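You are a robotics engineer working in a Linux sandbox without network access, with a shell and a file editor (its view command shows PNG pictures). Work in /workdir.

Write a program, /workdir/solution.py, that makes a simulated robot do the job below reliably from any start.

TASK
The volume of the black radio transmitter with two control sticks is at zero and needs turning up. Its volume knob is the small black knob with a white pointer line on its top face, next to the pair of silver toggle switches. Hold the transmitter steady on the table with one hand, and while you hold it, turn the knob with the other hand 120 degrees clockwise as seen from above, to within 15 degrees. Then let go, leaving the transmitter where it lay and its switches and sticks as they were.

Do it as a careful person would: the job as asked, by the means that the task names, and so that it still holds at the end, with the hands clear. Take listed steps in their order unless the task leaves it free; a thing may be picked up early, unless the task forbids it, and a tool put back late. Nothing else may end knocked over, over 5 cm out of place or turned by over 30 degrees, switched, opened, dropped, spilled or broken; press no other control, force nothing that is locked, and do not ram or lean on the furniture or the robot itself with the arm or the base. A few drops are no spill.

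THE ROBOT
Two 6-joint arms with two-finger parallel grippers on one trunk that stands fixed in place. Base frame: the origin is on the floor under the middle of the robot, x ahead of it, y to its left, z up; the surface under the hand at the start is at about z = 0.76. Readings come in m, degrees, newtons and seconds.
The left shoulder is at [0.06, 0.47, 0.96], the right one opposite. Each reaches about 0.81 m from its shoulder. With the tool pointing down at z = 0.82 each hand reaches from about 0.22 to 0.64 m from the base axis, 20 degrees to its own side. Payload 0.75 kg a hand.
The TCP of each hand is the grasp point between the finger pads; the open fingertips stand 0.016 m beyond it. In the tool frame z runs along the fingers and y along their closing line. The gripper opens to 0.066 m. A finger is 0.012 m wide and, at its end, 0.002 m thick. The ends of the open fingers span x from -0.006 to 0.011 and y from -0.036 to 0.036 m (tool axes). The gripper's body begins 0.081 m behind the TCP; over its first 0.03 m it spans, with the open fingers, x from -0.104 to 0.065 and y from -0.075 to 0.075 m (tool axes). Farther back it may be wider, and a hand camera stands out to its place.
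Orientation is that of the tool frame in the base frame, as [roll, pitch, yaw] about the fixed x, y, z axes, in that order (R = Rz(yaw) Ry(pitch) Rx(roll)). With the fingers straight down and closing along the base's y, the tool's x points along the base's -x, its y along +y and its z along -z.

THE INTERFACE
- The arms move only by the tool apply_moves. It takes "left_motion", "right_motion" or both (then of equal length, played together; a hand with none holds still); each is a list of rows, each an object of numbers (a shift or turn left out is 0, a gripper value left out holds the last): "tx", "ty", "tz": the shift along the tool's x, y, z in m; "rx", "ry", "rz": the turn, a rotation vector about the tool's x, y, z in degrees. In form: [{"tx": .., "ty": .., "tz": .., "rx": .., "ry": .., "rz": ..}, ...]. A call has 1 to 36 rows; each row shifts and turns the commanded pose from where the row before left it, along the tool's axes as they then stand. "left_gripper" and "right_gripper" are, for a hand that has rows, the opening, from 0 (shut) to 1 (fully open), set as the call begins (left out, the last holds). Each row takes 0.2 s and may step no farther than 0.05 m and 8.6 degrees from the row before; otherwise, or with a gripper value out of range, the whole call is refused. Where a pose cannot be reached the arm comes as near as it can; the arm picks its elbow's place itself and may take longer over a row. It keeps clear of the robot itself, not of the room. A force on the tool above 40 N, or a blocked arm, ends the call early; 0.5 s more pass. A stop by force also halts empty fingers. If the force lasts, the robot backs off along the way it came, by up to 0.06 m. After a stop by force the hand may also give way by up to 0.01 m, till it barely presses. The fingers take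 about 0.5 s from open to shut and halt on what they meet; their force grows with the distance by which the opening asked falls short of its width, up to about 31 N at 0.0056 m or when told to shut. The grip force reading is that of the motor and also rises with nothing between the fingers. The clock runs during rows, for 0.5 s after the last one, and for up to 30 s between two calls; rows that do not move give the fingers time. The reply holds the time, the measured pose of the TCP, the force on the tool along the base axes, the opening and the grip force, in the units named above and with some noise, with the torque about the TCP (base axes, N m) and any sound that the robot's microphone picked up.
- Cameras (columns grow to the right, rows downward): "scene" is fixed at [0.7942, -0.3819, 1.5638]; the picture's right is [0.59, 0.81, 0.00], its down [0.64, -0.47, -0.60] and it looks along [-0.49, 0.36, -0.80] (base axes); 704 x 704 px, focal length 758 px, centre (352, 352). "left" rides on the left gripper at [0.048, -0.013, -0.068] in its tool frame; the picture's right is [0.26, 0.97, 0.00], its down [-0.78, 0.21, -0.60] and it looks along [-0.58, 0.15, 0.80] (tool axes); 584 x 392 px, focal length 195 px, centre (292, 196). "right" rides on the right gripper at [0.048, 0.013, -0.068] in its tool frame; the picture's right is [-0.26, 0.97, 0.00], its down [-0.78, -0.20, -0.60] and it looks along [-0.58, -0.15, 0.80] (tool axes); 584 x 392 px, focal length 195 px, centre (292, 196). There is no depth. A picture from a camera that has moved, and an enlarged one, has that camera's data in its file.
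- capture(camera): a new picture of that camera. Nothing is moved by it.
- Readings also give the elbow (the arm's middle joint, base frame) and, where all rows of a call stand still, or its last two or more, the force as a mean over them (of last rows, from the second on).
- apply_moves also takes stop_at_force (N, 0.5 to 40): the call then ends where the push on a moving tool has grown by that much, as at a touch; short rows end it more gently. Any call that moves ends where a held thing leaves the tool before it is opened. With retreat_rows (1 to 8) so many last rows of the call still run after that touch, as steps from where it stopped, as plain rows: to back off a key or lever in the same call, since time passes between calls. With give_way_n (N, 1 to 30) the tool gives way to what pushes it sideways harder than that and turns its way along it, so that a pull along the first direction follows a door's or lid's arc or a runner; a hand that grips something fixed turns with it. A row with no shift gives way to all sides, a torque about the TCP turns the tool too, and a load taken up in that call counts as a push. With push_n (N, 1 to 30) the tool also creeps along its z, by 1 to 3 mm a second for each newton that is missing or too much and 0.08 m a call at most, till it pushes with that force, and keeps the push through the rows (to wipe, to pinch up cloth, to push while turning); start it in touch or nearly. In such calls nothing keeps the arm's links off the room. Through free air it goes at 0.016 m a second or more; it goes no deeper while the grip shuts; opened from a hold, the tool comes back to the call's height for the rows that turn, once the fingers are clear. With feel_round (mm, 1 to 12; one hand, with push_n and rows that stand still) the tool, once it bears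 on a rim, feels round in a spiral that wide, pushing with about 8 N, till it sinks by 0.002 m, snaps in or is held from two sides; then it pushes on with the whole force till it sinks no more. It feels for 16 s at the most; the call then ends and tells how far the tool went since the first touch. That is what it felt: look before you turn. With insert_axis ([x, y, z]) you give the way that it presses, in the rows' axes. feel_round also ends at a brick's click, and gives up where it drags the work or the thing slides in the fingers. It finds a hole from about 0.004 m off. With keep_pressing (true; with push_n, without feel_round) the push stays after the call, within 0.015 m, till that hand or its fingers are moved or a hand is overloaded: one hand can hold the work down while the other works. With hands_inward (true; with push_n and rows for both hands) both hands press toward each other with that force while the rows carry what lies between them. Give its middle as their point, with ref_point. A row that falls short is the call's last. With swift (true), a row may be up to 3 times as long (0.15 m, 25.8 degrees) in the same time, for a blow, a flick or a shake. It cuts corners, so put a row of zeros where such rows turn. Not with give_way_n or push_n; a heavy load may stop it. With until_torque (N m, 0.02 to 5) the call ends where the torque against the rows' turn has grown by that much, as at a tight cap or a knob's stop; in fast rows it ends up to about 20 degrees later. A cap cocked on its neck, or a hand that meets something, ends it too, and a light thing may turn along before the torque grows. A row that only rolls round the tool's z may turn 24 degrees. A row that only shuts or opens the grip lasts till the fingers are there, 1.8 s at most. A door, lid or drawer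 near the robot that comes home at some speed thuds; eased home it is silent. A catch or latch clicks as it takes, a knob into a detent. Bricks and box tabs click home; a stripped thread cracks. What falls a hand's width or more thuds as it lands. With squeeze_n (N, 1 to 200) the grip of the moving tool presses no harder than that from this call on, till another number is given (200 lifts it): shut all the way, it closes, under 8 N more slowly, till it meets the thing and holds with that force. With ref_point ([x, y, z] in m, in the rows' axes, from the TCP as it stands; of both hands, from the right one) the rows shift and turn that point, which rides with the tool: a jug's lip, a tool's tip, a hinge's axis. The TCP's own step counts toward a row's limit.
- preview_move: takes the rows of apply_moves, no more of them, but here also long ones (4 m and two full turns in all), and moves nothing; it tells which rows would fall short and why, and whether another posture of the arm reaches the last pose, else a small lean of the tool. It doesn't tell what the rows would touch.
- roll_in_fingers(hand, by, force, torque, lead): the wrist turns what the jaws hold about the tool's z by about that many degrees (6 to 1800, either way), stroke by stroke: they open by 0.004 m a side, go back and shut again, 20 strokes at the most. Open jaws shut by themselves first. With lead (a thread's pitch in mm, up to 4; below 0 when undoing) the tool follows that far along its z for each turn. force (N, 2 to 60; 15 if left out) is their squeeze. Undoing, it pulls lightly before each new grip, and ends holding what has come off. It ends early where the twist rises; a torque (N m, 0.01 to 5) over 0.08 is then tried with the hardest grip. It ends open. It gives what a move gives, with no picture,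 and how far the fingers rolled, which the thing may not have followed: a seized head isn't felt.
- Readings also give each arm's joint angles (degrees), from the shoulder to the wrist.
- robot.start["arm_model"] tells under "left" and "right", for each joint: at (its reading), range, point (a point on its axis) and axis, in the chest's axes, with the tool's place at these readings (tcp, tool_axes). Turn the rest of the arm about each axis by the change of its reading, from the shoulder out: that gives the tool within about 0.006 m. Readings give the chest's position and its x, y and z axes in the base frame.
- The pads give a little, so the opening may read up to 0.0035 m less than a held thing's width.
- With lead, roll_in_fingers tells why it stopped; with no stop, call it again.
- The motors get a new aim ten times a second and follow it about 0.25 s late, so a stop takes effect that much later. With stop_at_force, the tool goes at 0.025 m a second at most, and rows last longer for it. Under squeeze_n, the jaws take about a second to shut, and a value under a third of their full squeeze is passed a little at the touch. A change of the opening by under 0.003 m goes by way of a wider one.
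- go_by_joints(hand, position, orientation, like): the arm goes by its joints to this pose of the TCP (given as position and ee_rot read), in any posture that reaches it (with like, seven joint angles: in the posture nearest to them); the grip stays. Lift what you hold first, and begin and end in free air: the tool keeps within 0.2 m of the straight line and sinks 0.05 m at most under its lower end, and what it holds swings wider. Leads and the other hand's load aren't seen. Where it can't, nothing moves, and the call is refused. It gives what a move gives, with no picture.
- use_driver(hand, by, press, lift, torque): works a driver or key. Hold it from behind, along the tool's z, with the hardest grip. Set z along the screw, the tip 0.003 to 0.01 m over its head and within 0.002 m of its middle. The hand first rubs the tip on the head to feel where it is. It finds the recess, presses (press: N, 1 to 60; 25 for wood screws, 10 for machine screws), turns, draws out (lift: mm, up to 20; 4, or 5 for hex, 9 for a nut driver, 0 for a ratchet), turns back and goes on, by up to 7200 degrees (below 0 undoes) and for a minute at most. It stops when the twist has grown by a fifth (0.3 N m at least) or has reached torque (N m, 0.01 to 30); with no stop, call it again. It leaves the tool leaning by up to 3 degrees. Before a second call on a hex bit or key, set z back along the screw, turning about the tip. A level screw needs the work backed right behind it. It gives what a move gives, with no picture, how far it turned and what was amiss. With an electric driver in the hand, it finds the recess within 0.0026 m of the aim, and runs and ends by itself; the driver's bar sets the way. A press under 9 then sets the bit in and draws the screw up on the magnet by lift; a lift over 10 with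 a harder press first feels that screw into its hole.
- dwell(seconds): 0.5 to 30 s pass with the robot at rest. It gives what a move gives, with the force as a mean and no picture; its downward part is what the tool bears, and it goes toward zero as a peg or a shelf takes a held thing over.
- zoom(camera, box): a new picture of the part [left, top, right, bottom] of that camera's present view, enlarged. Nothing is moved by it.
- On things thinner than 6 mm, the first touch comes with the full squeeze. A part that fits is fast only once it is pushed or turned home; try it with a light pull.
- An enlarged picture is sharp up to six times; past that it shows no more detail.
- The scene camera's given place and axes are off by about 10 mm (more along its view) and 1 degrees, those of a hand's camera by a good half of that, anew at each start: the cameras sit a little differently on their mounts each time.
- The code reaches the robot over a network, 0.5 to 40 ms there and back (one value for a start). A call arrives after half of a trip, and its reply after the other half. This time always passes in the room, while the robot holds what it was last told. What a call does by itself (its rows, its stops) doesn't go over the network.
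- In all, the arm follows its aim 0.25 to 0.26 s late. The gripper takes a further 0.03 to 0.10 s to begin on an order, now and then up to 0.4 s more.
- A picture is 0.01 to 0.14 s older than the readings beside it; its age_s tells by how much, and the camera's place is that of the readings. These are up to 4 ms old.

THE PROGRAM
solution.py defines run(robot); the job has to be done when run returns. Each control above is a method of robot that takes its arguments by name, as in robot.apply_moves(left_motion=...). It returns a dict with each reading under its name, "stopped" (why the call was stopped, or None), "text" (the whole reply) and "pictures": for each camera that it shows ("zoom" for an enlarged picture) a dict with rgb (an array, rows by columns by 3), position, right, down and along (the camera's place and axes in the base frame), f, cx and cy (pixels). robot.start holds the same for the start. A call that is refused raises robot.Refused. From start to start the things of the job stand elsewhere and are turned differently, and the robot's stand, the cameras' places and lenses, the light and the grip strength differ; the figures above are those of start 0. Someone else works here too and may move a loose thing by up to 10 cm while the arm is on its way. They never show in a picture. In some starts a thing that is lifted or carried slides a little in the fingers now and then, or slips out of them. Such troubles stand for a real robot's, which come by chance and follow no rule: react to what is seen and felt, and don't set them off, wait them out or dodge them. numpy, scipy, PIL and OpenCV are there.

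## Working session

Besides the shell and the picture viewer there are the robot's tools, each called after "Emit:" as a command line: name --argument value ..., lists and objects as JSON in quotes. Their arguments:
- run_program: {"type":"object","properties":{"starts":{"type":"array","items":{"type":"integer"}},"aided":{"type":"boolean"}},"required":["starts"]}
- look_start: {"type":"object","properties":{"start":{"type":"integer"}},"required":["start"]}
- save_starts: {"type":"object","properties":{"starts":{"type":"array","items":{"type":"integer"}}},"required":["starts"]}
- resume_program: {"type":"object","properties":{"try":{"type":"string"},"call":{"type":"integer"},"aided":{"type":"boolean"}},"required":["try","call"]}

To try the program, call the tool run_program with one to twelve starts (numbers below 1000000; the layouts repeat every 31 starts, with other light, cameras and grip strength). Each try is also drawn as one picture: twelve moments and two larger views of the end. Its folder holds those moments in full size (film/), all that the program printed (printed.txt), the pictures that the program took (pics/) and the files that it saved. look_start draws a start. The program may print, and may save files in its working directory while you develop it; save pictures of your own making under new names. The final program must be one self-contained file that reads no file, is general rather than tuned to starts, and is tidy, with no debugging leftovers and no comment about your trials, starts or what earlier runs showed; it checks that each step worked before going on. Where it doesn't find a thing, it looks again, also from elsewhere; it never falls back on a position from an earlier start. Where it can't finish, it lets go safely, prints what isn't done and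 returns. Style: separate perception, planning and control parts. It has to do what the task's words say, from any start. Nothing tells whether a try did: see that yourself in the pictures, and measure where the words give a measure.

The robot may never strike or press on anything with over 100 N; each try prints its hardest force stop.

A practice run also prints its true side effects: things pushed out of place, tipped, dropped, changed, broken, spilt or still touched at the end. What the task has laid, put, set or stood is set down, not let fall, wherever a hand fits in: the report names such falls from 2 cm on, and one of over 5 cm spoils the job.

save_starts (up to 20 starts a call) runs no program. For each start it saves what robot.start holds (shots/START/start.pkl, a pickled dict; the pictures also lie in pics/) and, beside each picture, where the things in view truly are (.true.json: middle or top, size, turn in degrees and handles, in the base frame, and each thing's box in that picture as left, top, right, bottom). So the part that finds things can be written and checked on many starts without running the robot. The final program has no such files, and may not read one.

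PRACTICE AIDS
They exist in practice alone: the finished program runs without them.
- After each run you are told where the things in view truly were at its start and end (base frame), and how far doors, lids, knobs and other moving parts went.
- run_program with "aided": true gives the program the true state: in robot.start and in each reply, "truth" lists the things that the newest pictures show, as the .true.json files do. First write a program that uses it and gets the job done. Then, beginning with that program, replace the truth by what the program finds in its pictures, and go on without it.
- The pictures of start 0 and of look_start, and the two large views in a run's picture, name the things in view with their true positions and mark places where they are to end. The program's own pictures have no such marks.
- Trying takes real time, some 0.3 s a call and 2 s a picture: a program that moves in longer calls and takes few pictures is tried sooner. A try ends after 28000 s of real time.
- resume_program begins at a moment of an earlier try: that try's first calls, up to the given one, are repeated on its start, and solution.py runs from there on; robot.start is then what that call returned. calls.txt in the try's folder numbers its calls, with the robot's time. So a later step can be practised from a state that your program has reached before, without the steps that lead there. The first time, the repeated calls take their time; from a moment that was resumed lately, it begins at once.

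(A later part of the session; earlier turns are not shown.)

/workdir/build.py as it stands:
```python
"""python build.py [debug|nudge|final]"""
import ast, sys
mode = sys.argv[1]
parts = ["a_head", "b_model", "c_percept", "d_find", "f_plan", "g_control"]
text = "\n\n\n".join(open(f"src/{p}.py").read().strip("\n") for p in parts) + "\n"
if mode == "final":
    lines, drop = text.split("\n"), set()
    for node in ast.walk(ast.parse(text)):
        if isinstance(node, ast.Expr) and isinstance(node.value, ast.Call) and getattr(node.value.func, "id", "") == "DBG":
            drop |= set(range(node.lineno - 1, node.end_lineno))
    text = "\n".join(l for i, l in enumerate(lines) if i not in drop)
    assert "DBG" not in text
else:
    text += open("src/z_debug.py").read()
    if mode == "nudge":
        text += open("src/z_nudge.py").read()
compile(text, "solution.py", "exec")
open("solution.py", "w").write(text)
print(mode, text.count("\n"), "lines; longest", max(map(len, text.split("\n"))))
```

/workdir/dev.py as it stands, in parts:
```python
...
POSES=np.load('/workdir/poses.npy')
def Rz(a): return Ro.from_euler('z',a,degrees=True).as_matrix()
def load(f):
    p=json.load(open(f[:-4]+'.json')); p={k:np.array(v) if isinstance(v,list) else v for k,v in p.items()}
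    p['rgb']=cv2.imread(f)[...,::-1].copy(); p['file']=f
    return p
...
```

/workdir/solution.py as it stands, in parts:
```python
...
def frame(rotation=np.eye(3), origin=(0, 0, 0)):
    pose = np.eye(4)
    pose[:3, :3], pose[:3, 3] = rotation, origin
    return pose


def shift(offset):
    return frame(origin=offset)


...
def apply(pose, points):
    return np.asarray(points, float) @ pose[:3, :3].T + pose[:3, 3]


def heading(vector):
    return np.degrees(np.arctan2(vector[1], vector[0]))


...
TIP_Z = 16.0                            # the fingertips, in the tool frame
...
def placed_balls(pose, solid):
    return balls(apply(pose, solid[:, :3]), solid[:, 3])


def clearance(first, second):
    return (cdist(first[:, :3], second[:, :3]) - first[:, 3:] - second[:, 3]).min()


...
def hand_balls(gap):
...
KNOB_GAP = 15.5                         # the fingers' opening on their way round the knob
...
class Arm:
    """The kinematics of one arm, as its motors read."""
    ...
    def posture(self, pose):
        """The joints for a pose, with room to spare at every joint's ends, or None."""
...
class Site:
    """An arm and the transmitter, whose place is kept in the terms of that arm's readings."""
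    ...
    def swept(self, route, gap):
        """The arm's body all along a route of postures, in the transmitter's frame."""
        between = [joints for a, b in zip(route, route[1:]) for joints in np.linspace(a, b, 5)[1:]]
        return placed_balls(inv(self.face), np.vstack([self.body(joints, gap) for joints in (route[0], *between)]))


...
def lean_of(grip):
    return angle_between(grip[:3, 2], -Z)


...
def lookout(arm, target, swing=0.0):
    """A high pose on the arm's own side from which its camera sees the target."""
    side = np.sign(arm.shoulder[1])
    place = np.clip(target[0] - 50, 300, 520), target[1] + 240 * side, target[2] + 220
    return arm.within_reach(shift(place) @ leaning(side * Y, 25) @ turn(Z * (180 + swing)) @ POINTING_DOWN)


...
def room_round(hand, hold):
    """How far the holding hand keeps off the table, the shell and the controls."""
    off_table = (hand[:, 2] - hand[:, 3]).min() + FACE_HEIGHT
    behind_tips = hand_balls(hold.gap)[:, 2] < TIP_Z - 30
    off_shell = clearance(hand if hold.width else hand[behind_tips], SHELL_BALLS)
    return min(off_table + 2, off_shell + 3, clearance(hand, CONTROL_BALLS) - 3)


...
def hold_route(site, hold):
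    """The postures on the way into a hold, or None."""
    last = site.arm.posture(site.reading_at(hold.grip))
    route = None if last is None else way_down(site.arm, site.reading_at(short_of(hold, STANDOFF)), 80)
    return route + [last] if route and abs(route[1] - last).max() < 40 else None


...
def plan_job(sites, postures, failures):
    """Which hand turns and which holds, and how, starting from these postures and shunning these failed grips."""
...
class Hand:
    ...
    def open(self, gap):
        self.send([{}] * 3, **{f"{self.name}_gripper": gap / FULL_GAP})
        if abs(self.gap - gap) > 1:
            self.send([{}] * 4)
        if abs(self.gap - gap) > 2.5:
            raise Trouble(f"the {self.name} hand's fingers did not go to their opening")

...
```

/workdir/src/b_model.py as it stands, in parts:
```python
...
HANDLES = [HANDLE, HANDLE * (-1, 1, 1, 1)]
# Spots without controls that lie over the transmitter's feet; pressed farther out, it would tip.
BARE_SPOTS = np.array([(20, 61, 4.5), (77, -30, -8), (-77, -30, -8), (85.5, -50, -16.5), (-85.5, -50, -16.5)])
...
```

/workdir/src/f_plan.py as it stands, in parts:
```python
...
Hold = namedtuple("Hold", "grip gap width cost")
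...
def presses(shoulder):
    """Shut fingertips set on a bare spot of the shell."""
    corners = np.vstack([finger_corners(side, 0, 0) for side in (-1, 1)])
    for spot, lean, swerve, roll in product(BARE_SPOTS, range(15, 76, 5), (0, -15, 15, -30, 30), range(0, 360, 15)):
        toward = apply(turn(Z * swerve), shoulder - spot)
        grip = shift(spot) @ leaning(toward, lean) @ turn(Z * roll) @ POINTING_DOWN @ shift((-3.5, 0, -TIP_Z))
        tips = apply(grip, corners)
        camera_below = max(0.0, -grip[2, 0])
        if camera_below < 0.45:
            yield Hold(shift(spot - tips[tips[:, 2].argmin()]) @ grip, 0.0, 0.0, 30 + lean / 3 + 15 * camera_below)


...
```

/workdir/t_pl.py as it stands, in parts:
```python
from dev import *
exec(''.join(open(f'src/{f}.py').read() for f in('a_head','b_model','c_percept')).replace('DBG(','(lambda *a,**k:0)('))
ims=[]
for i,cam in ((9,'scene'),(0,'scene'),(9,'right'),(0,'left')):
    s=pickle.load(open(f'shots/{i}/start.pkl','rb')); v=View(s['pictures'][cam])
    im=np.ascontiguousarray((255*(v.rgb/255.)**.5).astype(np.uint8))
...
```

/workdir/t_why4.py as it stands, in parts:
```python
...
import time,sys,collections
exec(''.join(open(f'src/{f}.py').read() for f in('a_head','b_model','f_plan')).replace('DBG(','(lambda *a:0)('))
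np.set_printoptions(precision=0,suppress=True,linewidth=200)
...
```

```bash
cd /workdir && cat > t_alt.py <<'E'
from dev import *
import time,sys
exec(''.join(open(f'src/{f}.py').read() for f in('a_head','b_model','f_plan')).replace('DBG(','(lambda *a:0)('))
ALL=BARE_SPOTS.copy(); _pinches=pinches
for i in map(int,sys.argv[1:]):
    s=pickle.load(open(f'shots/{i}/start.pkl','rb')); sites=[Site(Arm(s,h)) for h in('left','right')]
    P=POSES[i%31]; TX=frame(Rz(P[2]),[P[0]*1000,P[1]*1000,811.5])
    for a in sites: a.face=TX
    post={a.name:a.arm.posture(lookout(a.arm,TX[:3,3])) for a in sites}
    for kind in ('pinch',0,(1,2),(3,4)):
        pinches=_pinches if kind=='pinch' else (lambda: [])
        BARE_SPOTS=ALL[:0] if kind=='pinch' else ALL[list(np.atleast_1d(kind))]
        try: p=plan_job(sites,post,[])
        except Trouble as e: print(i,kind,e); continue
        a=sites[p.turner=='right']; b=sites[p.turner!='right']; g=p.hold.grip; k=p.stroke.grip
        room=clearance(a.swept([post[a.name],*p.stroke.route],KNOB_GAP),b.swept(p.hold_route[-1:],p.hold.gap))
        print(i,kind,'total',round(p.cost),p.turner[0],'lean',round(lean_of(k)),'hd',round(heading(k[:3,0])),'elb',round(p.stroke.route[-1][2]),'c',round(p.stroke.cost),'| tip',apply(g,Z*TIP_Z).round(),'dir',g[:3,2].round(2),'lean',round(lean_of(g)),'w',p.hold.width,'c',round(p.cost-p.stroke.cost),'elb',round(p.hold_route[-1][2]),round(p.hold_route[1][2]),'apart',round(room),'room',round(room_round(placed_balls(g,hand_balls(p.hold.gap)),p.hold)),flush=True)
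E
for i in 27 0 15 26; do timeout 500 python t_alt.py $i > alt_$i.txt 2>&1 & done; wait; cat alt_27.txt alt_0.txt alt_15.txt alt_26.txt; grep -n "_BEND" solution.py | head -5; grep -n "^SHELL_BALLS\|^CONTROL_BALLS" -A6 solution.py
```

```text
27 pinch the hands cannot reach both the knob and a place to hold the transmitter
27 0 total 86 r lean 8 hd -17 elb 48 c 25 | tip [19. 62.  6.] dir [-0.85 -0.18 -0.5 ] lean 60 w 0.0 c 61 elb 74 83 apart 39 room 8
27 (1, 2) total 68 r lean 8 hd -17 elb 48 c 25 | tip [ 75. -30.  -7.] dir [-0.52 -0.38 -0.77] lean 40 w 0.0 c 44 elb 55 63 apart 51 room 19
27 (3, 4) total 69 r lean 8 hd -17 elb 48 c 25 | tip [ 84. -50. -15.] dir [-0.39 -0.51 -0.77] lean 40 w 0.0 c 44 elb 52 62 apart 56 room 15
0 pinch total 95 l lean 28 hd -176 elb 49 c 84 | tip [-85. -53. -38.] dir [ 0.17 -0.04 -0.98] lean 10 w 31.0 c 12 elb 45 47 apart 53 room 9
0 0 total 100 r lean 12 hd -44 elb 57 c 28 | tip [19. 60.  6.] dir [-0.75 -0.5  -0.42] lean 65 w 0.0 c 72 elb 84 93 apart 26 room 7
0 (1, 2) total 75 r lean 12 hd -44 elb 57 c 28 | tip [ 77. -32.  -7.] dir [-0.39 -0.59 -0.71] lean 45 w 0.0 c 47 elb 55 65 apart 49 room 10
0 (3, 4) total 75 r lean 12 hd -44 elb 57 c 28 | tip [ 84. -50. -15.] dir [-0.41 -0.64 -0.64] lean 50 w 0.0 c 47 elb 53 65 apart 52 room 12
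15 pinch the hands cannot reach both the knob and a place to hold the transmitter
15 0 the hands cannot reach both the knob and a place to hold the transmitter
15 (1, 2) total 51 l lean 0 hd -17 elb 106 c 1 | tip [-76. -29.  -6.] dir [ 0.79  0.2  -0.57] lean 55 w 0.0 c 50 elb 55 66 apart 47 room 31
15 (3, 4) total 49 l lean 0 hd -17 elb 106 c 1 | tip [-85. -49. -15.] dir [ 0.75  0.17 -0.64] lean 50 w 0.0 c 47 elb 52 62 apart 59 room 28
26 pinch the hands cannot reach both the knob and a place to hold the transmitter
26 0 the hands cannot reach both the knob and a place to hold the transmitter
26 (1, 2) total 55 l lean 0 hd -17 elb 103 c 1 | tip [-76. -30.  -6.] dir [ 0.94  0.04 -0.34] lean 70 w 0.0 c 53 elb 65 81 apart 53 room 15
26 (3, 4) total 50 l lean 0 hd -17 elb 103 c 1 | tip [-84. -49. -15.] dir [ 0.77  0.01 -0.64] lean 50 w 0.0 c 49 elb 53 66 apart 47 room 36
467:SHOULDER, ELBOW, WRIST_BEND, ROLL = 1, 2, 4, 5
468:LEAST_BEND, FAIR_BEND, EASY_BEND = 34.0, 44.0, 58.0     # the straighter the elbow, the more the hand jitters
517:        return max(EASY_BEND - bend, 0) ** 2 / 20 + max(FAIR_BEND - bend, 0) ** 2 if bend >= LEAST_BEND else np.inf
536:        joints = self.solve(pose) if self.bend(pose) >= LEAST_BEND - 3 else None
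541:        return joints if roomy.all() and joints[WRIST_BEND] > 22 else None
223:SHELL_BALLS = np.vstack([
224-    balls(grid(np.linspace(-76, 78, 12), np.linspace(10, 76, 6), [-13, -35]), 15),
225-    balls(grid(np.linspace(-19, 16, 4), [-25, -10], [-9, -30]), 15), *HANDLES])
226-SWITCH_BALLS = np.vstack([np.linspace((x, y, 1, 1.4), (x, y + 6, 16, 2.3), 9) for x, y in NUTS])
227-BY_THE_KNOB_BALLS = np.vstack([
228-    SWITCH_BALLS, balls([(*at, 2) for at in ring(NUTS[0], 4.1, 12)], 0.5),
229-    balls([(*at, 3) for at in ring((-24.5, 69), 6.5, 24)] + [(-31, y, 3) for y in range(55, 69, 2)], 1.5)])
230:CONTROL_BALLS = np.vstack([
231-    SWITCH_BALLS, balls([(60.2, 25.4, 10), (60.2, 25.4, 21), (-58.2, 19, 10), (-58.2, 14, 20)], 7),
232-    balls([(x, y, 2) for x, y in BUTTONS] + [KNOB_TOP - 4 * Z], 7)])
233-
234-
235-# --------------------------------------------------------------------------
236-# Perception
```

```bash
cd /workdir && sed 's/^BARE_SPOTS = .*/BARE_SPOTS = np.array([(20, 61, 4.5), (85.5, -50, -16.5), (-85.5, -50, -16.5)])/' final_v1.py > solution.py && diff final_v1.py solution.py
```

```text
102c102
< BARE_SPOTS = np.array([(20, 61, 4.5), (77, -30, -8), (-77, -30, -8), (85.5, -50, -16.5), (-85.5, -50, -16.5)])
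---
> BARE_SPOTS = np.array([(20, 61, 4.5), (85.5, -50, -16.5), (-85.5, -50, -16.5)])
```

Emit:
run_program --starts '[7002,7033,5018,7006]'

```text
start 7002: the program ran to its end; ended at 148 s after 92 calls; force stops 0; side effects: none; picture: runs/045_start7002/film.png
truly, at the start (base frame, m): radio transmitter middle [0.586, -0.028, 0.786], turned 92.0 degrees; transmitter volume knob middle [0.511, -0.075, 0.815], turned to 0.0 degrees (shut 0.0, open 240.0); transmitter arm switch middle [0.504, -0.09, 0.82], turned to -22.0 degrees (shut -22.0, open 22.0); transmitter backlight switch middle [0.514, 0.028, 0.82], turned to -22.0 degrees (shut -22.0, open 22.0); transmitter mode switch middle [0.521, -0.095, 0.82], turned to -22.0 degrees (shut -22.0, open 22.0); pitch stick middle [0.559, 0.031, 0.83], turned to 0.0 degrees (shut 0.0, open 25.0); roll gimbal middle [0.559, 0.031, 0.811], turned to -0.0 degrees (shut 0.0, open 25.0); throttle stick middle [0.572, -0.087, 0.828], turned to -25.0 degrees (shut -25.0, open 25.0); yaw gimbal middle [0.563, -0.087, 0.811], turned to 0.0 degrees (shut 0.0, open 25.0); transmitter power button middle [0.609, -0.008, 0.816], slid to -0.0 (shut 0.0, open 0.001); transmitter bind button middle [0.609, -0.022, 0.816], slid to -0.0 (shut 0.0, open 0.001); transmitter calibrate button middle [0.611, -0.049, 0.816], slid to -0.0 (shut 0.0, open 0.001); transmitter beeper button middle [0.61, -0.036, 0.816], slid to -0.0 (shut 0.0, open 0.001)
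truly, at the end (base frame, m): radio transmitter middle [0.586, -0.027, 0.786], turned 96.0 degrees; transmitter volume knob middle [0.514, -0.078, 0.815], turned to 121.3 degrees (shut 0.0, open 240.0); front right motor middle [0.737, 0.277, 0.97], turned to -0.0 degrees (shut 0.0, open 360.0); transmitter mode switch middle [0.525, -0.098, 0.82], turned to -22.0 degrees (shut -22.0, open 22.0); transmitter arm switch middle [0.508, -0.093, 0.82], turned to -22.0 degrees (shut -22.0, open 22.0); throttle stick middle [0.576, -0.086, 0.828], turned to -25.0 degrees (shut -25.0, open 25.0); pitch stick middle [0.555, 0.031, 0.83], turned to -0.0 degrees (shut 0.0, open 25.0); yaw gimbal middle [0.567, -0.087, 0.811], turned to -0.0 degrees (shut 0.0, open 25.0); transmitter backlight switch middle [0.511, 0.025, 0.82], turned to -22.0 degrees (shut -22.0, open 22.0); roll gimbal middle [0.555, 0.031, 0.811], turned to -0.0 degrees (shut 0.0, open 25.0); transmitter calibrate button middle [0.612, -0.046, 0.816], slid to -0.0 (shut 0.0, open 0.001); transmitter power button middle [0.608, -0.005, 0.816], slid to -0.0 (shut 0.0, open 0.001); transmitter beeper button middle [0.61, -0.033, 0.816], slid to -0.0 (shut 0.0, open 0.001); transmitter bind button middle [0.609, -0.019, 0.816], slid to -0.0 (shut 0.0, open 0.001); camera power button middle [0.731, 0.473, 0.906], slid to -0.0 (shut 0.0, open 0.001); second goggles side strap middle [0.647, 0.461, 0.777]
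truly, parts that move: transmitter volume knob turns from 0 (shut) to 240 (open) degrees: 0 at the start, 0 to 121.3 on the way, 121.3 at the end; transmitter arm switch turns from -22 (shut) to 22 (open) degrees: -22 at the start, -22 to -22 on the way, -22 at the end; transmitter backlight switch turns from -22 (shut) to 22 (open) degrees: -22 at the start, -22 to -22 on the way, -22 at the end; transmitter mode switch turns from -22 (shut) to 22 (open) degrees: -22 at the start, -22 to -22 on the way, -22 at the end; pitch stick turns from 0 (shut) to 25 (open) degrees: 0 at the start, 0 to 0 on the way, -0 at the end; roll gimbal turns from 0 (shut) to 25 (open) degrees: -0 at the start, -0 to -0 on the way, -0 at the end; throttle stick turns from -25 (shut) to 25 (open) degrees: -25 at the start, -25 to -25 on the way, -25 at the end; yaw gimbal turns from 0 (shut) to 25 (open) degrees: 0 at the start, 0 to 0 on the way, -0 at the end
Done: the knob is turned 120 degrees clockwise and the hands are clear.

start 7033: the program ran to its end; ended at 127 s after 76 calls; force stops 0; side effects: none; picture: runs/045_start7033/film.png
truly, at the start (base frame, m): radio transmitter middle [0.586, -0.028, 0.786], turned 92.0 degrees; transmitter volume knob middle [0.511, -0.075, 0.815], turned to 0.0 degrees (shut 0.0, open 240.0); transmitter backlight switch middle [0.514, 0.028, 0.82], turned to -22.0 degrees (shut -22.0, open 22.0); transmitter arm switch middle [0.504, -0.09, 0.82], turned to -22.0 degrees (shut -22.0, open 22.0); transmitter mode switch middle [0.521, -0.095, 0.82], turned to -22.0 degrees (shut -22.0, open 22.0); pitch stick middle [0.559, 0.031, 0.83], turned to 0.0 degrees (shut 0.0, open 25.0); roll gimbal middle [0.559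, 0.031, 0.811], turned to -0.0 degrees (shut 0.0, open 25.0); throttle stick middle [0.572, -0.087, 0.828], turned to -25.0 degrees (shut -25.0, open 25.0); yaw gimbal middle [0.563, -0.087, 0.811], turned to 0.0 degrees (shut 0.0, open 25.0); transmitter power button middle [0.609, -0.008, 0.816], slid to -0.0 (shut 0.0, open 0.001); transmitter bind button middle [0.609, -0.022, 0.816], slid to -0.0 (shut 0.0, open 0.001); transmitter beeper button middle [0.61, -0.036, 0.816], slid to -0.0 (shut 0.0, open 0.001); transmitter calibrate button middle [0.611, -0.049, 0.816], slid to -0.0 (shut 0.0, open 0.001)
truly, at the end (base frame, m): radio transmitter middle [0.584, -0.026, 0.786], turned 95.0 degrees; transmitter volume knob middle [0.512, -0.077, 0.815], turned to 122.4 degrees (shut 0.0, open 240.0); front right motor middle [0.737, 0.277, 0.97], turned to -0.0 degrees (shut 0.0, open 360.0); pitch stick middle [0.553, 0.031, 0.83], turned to -0.0 degrees (shut 0.0, open 25.0); transmitter mode switch middle [0.522, -0.097, 0.82], turned to -22.0 degrees (shut -22.0, open 22.0); transmitter backlight switch middle [0.509, 0.025, 0.82], turned to -22.0 degrees (shut -22.0, open 22.0); transmitter arm switch middle [0.506, -0.092, 0.82], turned to -22.0 degrees (shut -22.0, open 22.0); roll gimbal middle [0.553, 0.031, 0.811], turned to -0.0 degrees (shut 0.0, open 25.0); throttle stick middle [0.573, -0.086, 0.828], turned to -25.0 degrees (shut -25.0, open 25.0); yaw gimbal middle [0.564, -0.087, 0.811], turned to -0.0 degrees (shut 0.0, open 25.0); transmitter power button middle [0.605, -0.005, 0.816], slid to -0.0 (shut 0.0, open 0.001); transmitter bind button middle [0.607, -0.019, 0.816], slid to -0.0 (shut 0.0, open 0.001); transmitter calibrate button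 middle [0.609, -0.046, 0.816], slid to -0.0 (shut 0.0, open 0.001); transmitter beeper button middle [0.608, -0.033, 0.816], slid to -0.0 (shut 0.0, open 0.001); camera power button middle [0.731, 0.473, 0.906], slid to -0.0 (shut 0.0, open 0.001); blue battery plug middle [0.538, -0.534, 0.764], turned -6.0 degrees
truly, parts that move: transmitter volume knob turns from 0 (shut) to 240 (open) degrees: 0 at the start, 0 to 122.4 on the way, 122.4 at the end; transmitter backlight switch turns from -22 (shut) to 22 (open) degrees: -22 at the start, -22 to -22 on the way, -22 at the end; transmitter arm switch turns from -22 (shut) to 22 (open) degrees: -22 at the start, -22 to -22 on the way, -22 at the end; transmitter mode switch turns from -22 (shut) to 22 (open) degrees: -22 at the start, -22 to -22 on the way, -22 at the end; pitch stick turns from 0 (shut) to 25 (open) degrees: 0 at the start, 0 to 0 on the way, -0 at the end; roll gimbal turns from 0 (shut) to 25 (open) degrees: -0 at the start, -0 to -0 on the way, -0 at the end; throttle stick turns from -25 (shut) to 25 (open) degrees: -25 at the start, -25 to -25 on the way, -25 at the end; yaw gimbal turns from 0 (shut) to 25 (open) degrees: 0 at the start, 0 to 0 on the way, -0 at the end
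Done: the knob is turned 121 degrees clockwise and the hands are clear.

start 5018: the program ran to its end; ended at 128 s after 75 calls; force stops 0; side effects: none; picture: runs/045_start5018/film.png
truly, at the start (base frame, m): radio transmitter middle [0.586, -0.028, 0.786], turned 92.0 degrees; transmitter volume knob middle [0.511, -0.075, 0.815], turned to 0.0 degrees (shut 0.0, open 240.0); transmitter backlight switch middle [0.514, 0.028, 0.82], turned to -22.0 degrees (shut -22.0, open 22.0); transmitter arm switch middle [0.504, -0.09, 0.82], turned to -22.0 degrees (shut -22.0, open 22.0); transmitter mode switch middle [0.521, -0.095, 0.82], turned to -22.0 degrees (shut -22.0, open 22.0); pitch stick middle [0.559, 0.031, 0.83], turned to 0.0 degrees (shut 0.0, open 25.0); roll gimbal middle [0.559, 0.031, 0.811], turned to -0.0 degrees (shut 0.0, open 25.0); throttle stick middle [0.572, -0.087, 0.828], turned to -25.0 degrees (shut -25.0, open 25.0); yaw gimbal middle [0.563, -0.087, 0.811], turned to 0.0 degrees (shut 0.0, open 25.0); transmitter power button middle [0.609, -0.008, 0.816], slid to -0.0 (shut 0.0, open 0.001); transmitter bind button middle [0.609, -0.022, 0.816], slid to -0.0 (shut 0.0, open 0.001); transmitter beeper button middle [0.61, -0.036, 0.816], slid to -0.0 (shut 0.0, open 0.001); transmitter calibrate button middle [0.611, -0.049, 0.816], slid to -0.0 (shut 0.0, open 0.001)
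truly, at the end (base frame, m): radio transmitter middle [0.585, -0.028, 0.786], turned 94.0 degrees; transmitter volume knob middle [0.511, -0.076, 0.815], turned to 122.2 degrees (shut 0.0, open 240.0); front right motor middle [0.737, 0.277, 0.97], turned to -0.0 degrees (shut 0.0, open 360.0); transmitter mode switch middle [0.521, -0.097, 0.82], turned to -22.0 degrees (shut -22.0, open 22.0); transmitter arm switch middle [0.504, -0.091, 0.82], turned to -22.0 degrees (shut -22.0, open 22.0); throttle stick middle [0.572, -0.087, 0.828], turned to -25.0 degrees (shut -25.0, open 25.0); pitch stick middle [0.556, 0.031, 0.83], turned to -0.0 degrees (shut 0.0, open 25.0); yaw gimbal middle [0.563, -0.087, 0.811], turned to -0.0 degrees (shut 0.0, open 25.0); transmitter backlight switch middle [0.511, 0.026, 0.82], turned to -22.0 degrees (shut -22.0, open 22.0); roll gimbal middle [0.556, 0.031, 0.811], turned to -0.0 degrees (shut 0.0, open 25.0); transmitter calibrate button middle [0.61, -0.048, 0.816], slid to -0.0 (shut 0.0, open 0.001); transmitter beeper button middle [0.609, -0.035, 0.816], slid to -0.0 (shut 0.0, open 0.001); transmitter power button middle [0.607, -0.007, 0.816], slid to -0.0 (shut 0.0, open 0.001); transmitter bind button middle [0.608, -0.021, 0.816], slid to -0.0 (shut 0.0, open 0.001); camera power button middle [0.731, 0.473, 0.906], slid to -0.0 (shut 0.0, open 0.001); second goggles side strap middle [0.647, 0.461, 0.777]
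truly, parts that move: transmitter volume knob turns from 0 (shut) to 240 (open) degrees: 0 at the start, 0 to 122.2 on the way, 122.2 at the end; transmitter backlight switch turns from -22 (shut) to 22 (open) degrees: -22 at the start, -22 to -22 on the way, -22 at the end; transmitter arm switch turns from -22 (shut) to 22 (open) degrees: -22 at the start, -22 to -22 on the way, -22 at the end; transmitter mode switch turns from -22 (shut) to 22 (open) degrees: -22 at the start, -22 to -22 on the way, -22 at the end; pitch stick turns from 0 (shut) to 25 (open) degrees: 0 at the start, 0 to 0 on the way, -0 at the end; roll gimbal turns from 0 (shut) to 25 (open) degrees: -0 at the start, -0 to -0 on the way, -0 at the end; throttle stick turns from -25 (shut) to 25 (open) degrees: -25 at the start, -25 to -25 on the way, -25 at the end; yaw gimbal turns from 0 (shut) to 25 (open) degrees: 0 at the start, 0 to 0 on the way, -0 at the end
Done: the knob is turned 121 degrees clockwise and the hands are clear.

start 7006: the program ran to its end; ended at 144 s after 78 calls; force stops 0; side effects: none; picture: runs/045_start7006/film.png
truly, at the start (base frame, m): radio transmitter middle [0.554, -0.038, 0.786], turned 70.0 degrees; transmitter volume knob middle [0.467, -0.052, 0.815], turned to 0.0 degrees (shut 0.0, open 240.0); transmitter arm switch middle [0.455, -0.063, 0.82], turned to -22.0 degrees (shut -22.0, open 22.0); transmitter mode switch middle [0.468, -0.075, 0.82], turned to -22.0 degrees (shut -22.0, open 22.0); transmitter backlight switch middle [0.509, 0.041, 0.82], turned to -22.0 degrees (shut -22.0, open 22.0); throttle stick middle [0.519, -0.087, 0.828], turned to -25.0 degrees (shut -25.0, open 25.0); yaw gimbal middle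 [0.511, -0.084, 0.811], turned to 0.0 degrees (shut 0.0, open 25.0); pitch stick middle [0.551, 0.028, 0.83], turned to 0.0 degrees (shut 0.0, open 25.0); roll gimbal middle [0.551, 0.028, 0.811], turned to -0.0 degrees (shut 0.0, open 25.0); transmitter calibrate button middle [0.569, -0.067, 0.816], slid to -0.0 (shut 0.0, open 0.001); transmitter beeper button middle [0.573, -0.054, 0.816], slid to -0.0 (shut 0.0, open 0.001); transmitter bind button middle [0.578, -0.041, 0.816], slid to -0.0 (shut 0.0, open 0.001); transmitter power button middle [0.583, -0.028, 0.816], slid to -0.0 (shut 0.0, open 0.001); front right motor middle [0.737, 0.277, 0.97], turned to -0.0 degrees (shut 0.0, open 360.0)
truly, at the end (base frame, m): radio transmitter middle [0.553, -0.037, 0.786], turned 72.0 degrees; transmitter volume knob middle [0.466, -0.055, 0.815], turned to 116.7 degrees (shut 0.0, open 240.0); front right motor middle [0.737, 0.277, 0.97], turned to -0.0 degrees (shut 0.0, open 360.0); transmitter backlight switch middle [0.505, 0.041, 0.82], turned to -22.0 degrees (shut -22.0, open 22.0); pitch stick middle [0.548, 0.028, 0.83], turned to -0.0 degrees (shut 0.0, open 25.0); throttle stick middle [0.519, -0.087, 0.828], turned to -25.0 degrees (shut -25.0, open 25.0); roll gimbal middle [0.548, 0.028, 0.811], turned to 0.0 degrees (shut 0.0, open 25.0); transmitter mode switch middle [0.468, -0.077, 0.82], turned to -22.0 degrees (shut -22.0, open 22.0); yaw gimbal middle [0.511, -0.084, 0.811], turned to 0.0 degrees (shut 0.0, open 25.0); transmitter arm switch middle [0.455, -0.066, 0.82], turned to -22.0 degrees (shut -22.0, open 22.0); transmitter calibrate button middle [0.568, -0.065, 0.816], slid to -0.0 (shut 0.0, open 0.001); transmitter beeper button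 middle [0.573, -0.052, 0.816], slid to -0.0 (shut 0.0, open 0.001); transmitter power button middle [0.581, -0.026, 0.816], slid to -0.0 (shut 0.0, open 0.001); transmitter bind button middle [0.577, -0.039, 0.816], slid to -0.0 (shut 0.0, open 0.001); blue battery plug middle [0.538, -0.534, 0.764], turned -6.0 degrees; second goggles side strap middle [0.647, 0.461, 0.777]
truly, parts that move: transmitter volume knob turns from 0 (shut) to 240 (open) degrees: 0 at the start, 0 to 116.7 on the way, 116.7 at the end; transmitter arm switch turns from -22 (shut) to 22 (open) degrees: -22 at the start, -22 to -22 on the way, -22 at the end; transmitter mode switch turns from -22 (shut) to 22 (open) degrees: -22 at the start, -22 to -22 on the way, -22 at the end; transmitter backlight switch turns from -22 (shut) to 22 (open) degrees: -22 at the start, -22 to -22 on the way, -22 at the end; throttle stick turns from -25 (shut) to 25 (open) degrees: -25 at the start, -25 to -25 on the way, -25 at the end; yaw gimbal turns from 0 (shut) to 25 (open) degrees: 0 at the start, 0 to 0 on the way, 0 at the end; pitch stick turns from 0 (shut) to 25 (open) degrees: 0 at the start, 0 to 0 on the way, -0 at the end; roll gimbal turns from 0 (shut) to 25 (open) degrees: -0 at the start, -0 to -0 on the way, 0 at the end
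Done: the knob is turned 118 degrees clockwise and the hands are clear.
```

```bash
cd /workdir && python - <<'E'
import re
p='src/b_model.py'; s=open(p).read()
old=s[s.index('# Spots without controls'):s.index('\n',s.index('BARE_SPOTS ='))]
new='''# Spots without controls that lie over the transmitter's feet (pressed farther out, it would tip), and their costs.
BARE_SPOTS = {(20, 61, 4.5): 30, (85.5, -50, -16.5): 30, (-85.5, -50, -16.5): 30, (77, -30, -8): 38, (-77, -30, -8): 38}'''
open(p,'w').write(s.replace(old,new))
p='src/f_plan.py'; s=open(p).read()
a='''            yield Hold(shift(spot - tips[tips[:, 2].argmin()]) @ grip, 0.0, 0.0, 30 + lean / 3 + 15 * camera_below)'''
b='''            cost = BARE_SPOTS[spot] + lean / 3 + 15 * camera_below
            yield Hold(shift(spot - tips[tips[:, 2].argmin()]) @ grip, 0.0, 0.0, cost)'''
assert a in s
open(p,'w').write(s.replace(a,b))
E
python build.py final && diff final_v1.py solution.py; awk 'length>120' solution.py | wc -l; grep -n BARE_SPOTS solution.py | cut -c1-60
for i in 0 27 15 26 1 9; do timeout 300 python t_plan.py $i > alt_$i.txt 2>&1 & done; wait; cat alt_{0,27,15,26,1,9}.txt; python -c "print([(s,s%31) for s in (8025,8056,8087,8029,8060,8044,8024,8030,8038,8019,8046)])"; ls runs | grep -c 'start80[0-9][0-9]$'
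```

```text
final 1263 lines; longest 120
101,102c101,102
< # Spots without controls that lie over the transmitter's feet; pressed farther out, it would tip.
< BARE_SPOTS = np.array([(20, 61, 4.5), (77, -30, -8), (-77, -30, -8), (85.5, -50, -16.5), (-85.5, -50, -16.5)])
---
> # Spots without controls that lie over the transmitter's feet (pressed farther out, it would tip), and their costs.
> BARE_SPOTS = {(20, 61, 4.5): 30, (85.5, -50, -16.5): 30, (-85.5, -50, -16.5): 30, (77, -30, -8): 38, (-77, -30, -8): 38}
724c724,725
<             yield Hold(shift(spot - tips[tips[:, 2].argmin()]) @ grip, 0.0, 0.0, 30 + lean / 3 + 15 * camera_below)
---
>             cost = BARE_SPOTS[spot] + lean / 3 + 15 * camera_below
>             yield Hold(shift(spot - tips[tips[:, 2].argmin()]) @ grip, 0.0, 0.0, cost)
0
102:BARE_SPOTS = {(20, 61, 4.5): 30, (85.5, -50, -16.5): 30,
718:    for spot, lean, swerve, roll in product(BARE_SPOTS, 
724:            cost = BARE_SPOTS[spot] + lean / 3 + 15 * ca
0 70 r lean 12 ask 6 hd -44 elb 57 c 28 | hold [ 91. -40.  -5.] lean 50 w 0.0 c 47 elb 53 65 apart 52 room 12 46
27 92 r lean 8 ask 7 hd -17 elb 48 c 25 | hold [ 90. -42.  -3.] lean 40 w 0.0 c 44 elb 52 62 apart 56 room 15 39
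15 73 l lean 0 ask 0 hd -17 elb 106 c 1 | hold [-97. -51.  -5.] lean 50 w 0.0 c 47 elb 52 62 apart 59 room 28 31
26 68 l lean 0 ask 0 hd -17 elb 103 c 1 | hold [-97. -49.  -5.] lean 50 w 0.0 c 49 elb 53 66 apart 47 room 36 32
1 -164 l lean 4 ask 1 hd -17 elb 90 c 1 | hold [20. 77. 13.] lean 75 w 0.0 c 72 elb 86 99 apart 27 room 13 58
9 148 l lean 8 ask -5 hd -25 elb 69 c 8 | hold [23. 76. 11.] lean 75 w 0.0 c 67 elb 78 92 apart 25 room 15 51
[(8025, 27), (8056, 27), (8087, 27), (8029, 0), (8060, 0), (8044, 15), (8024, 26), (8030, 1), (8038, 9), (8019, 21), (8046, 17)]
0
```

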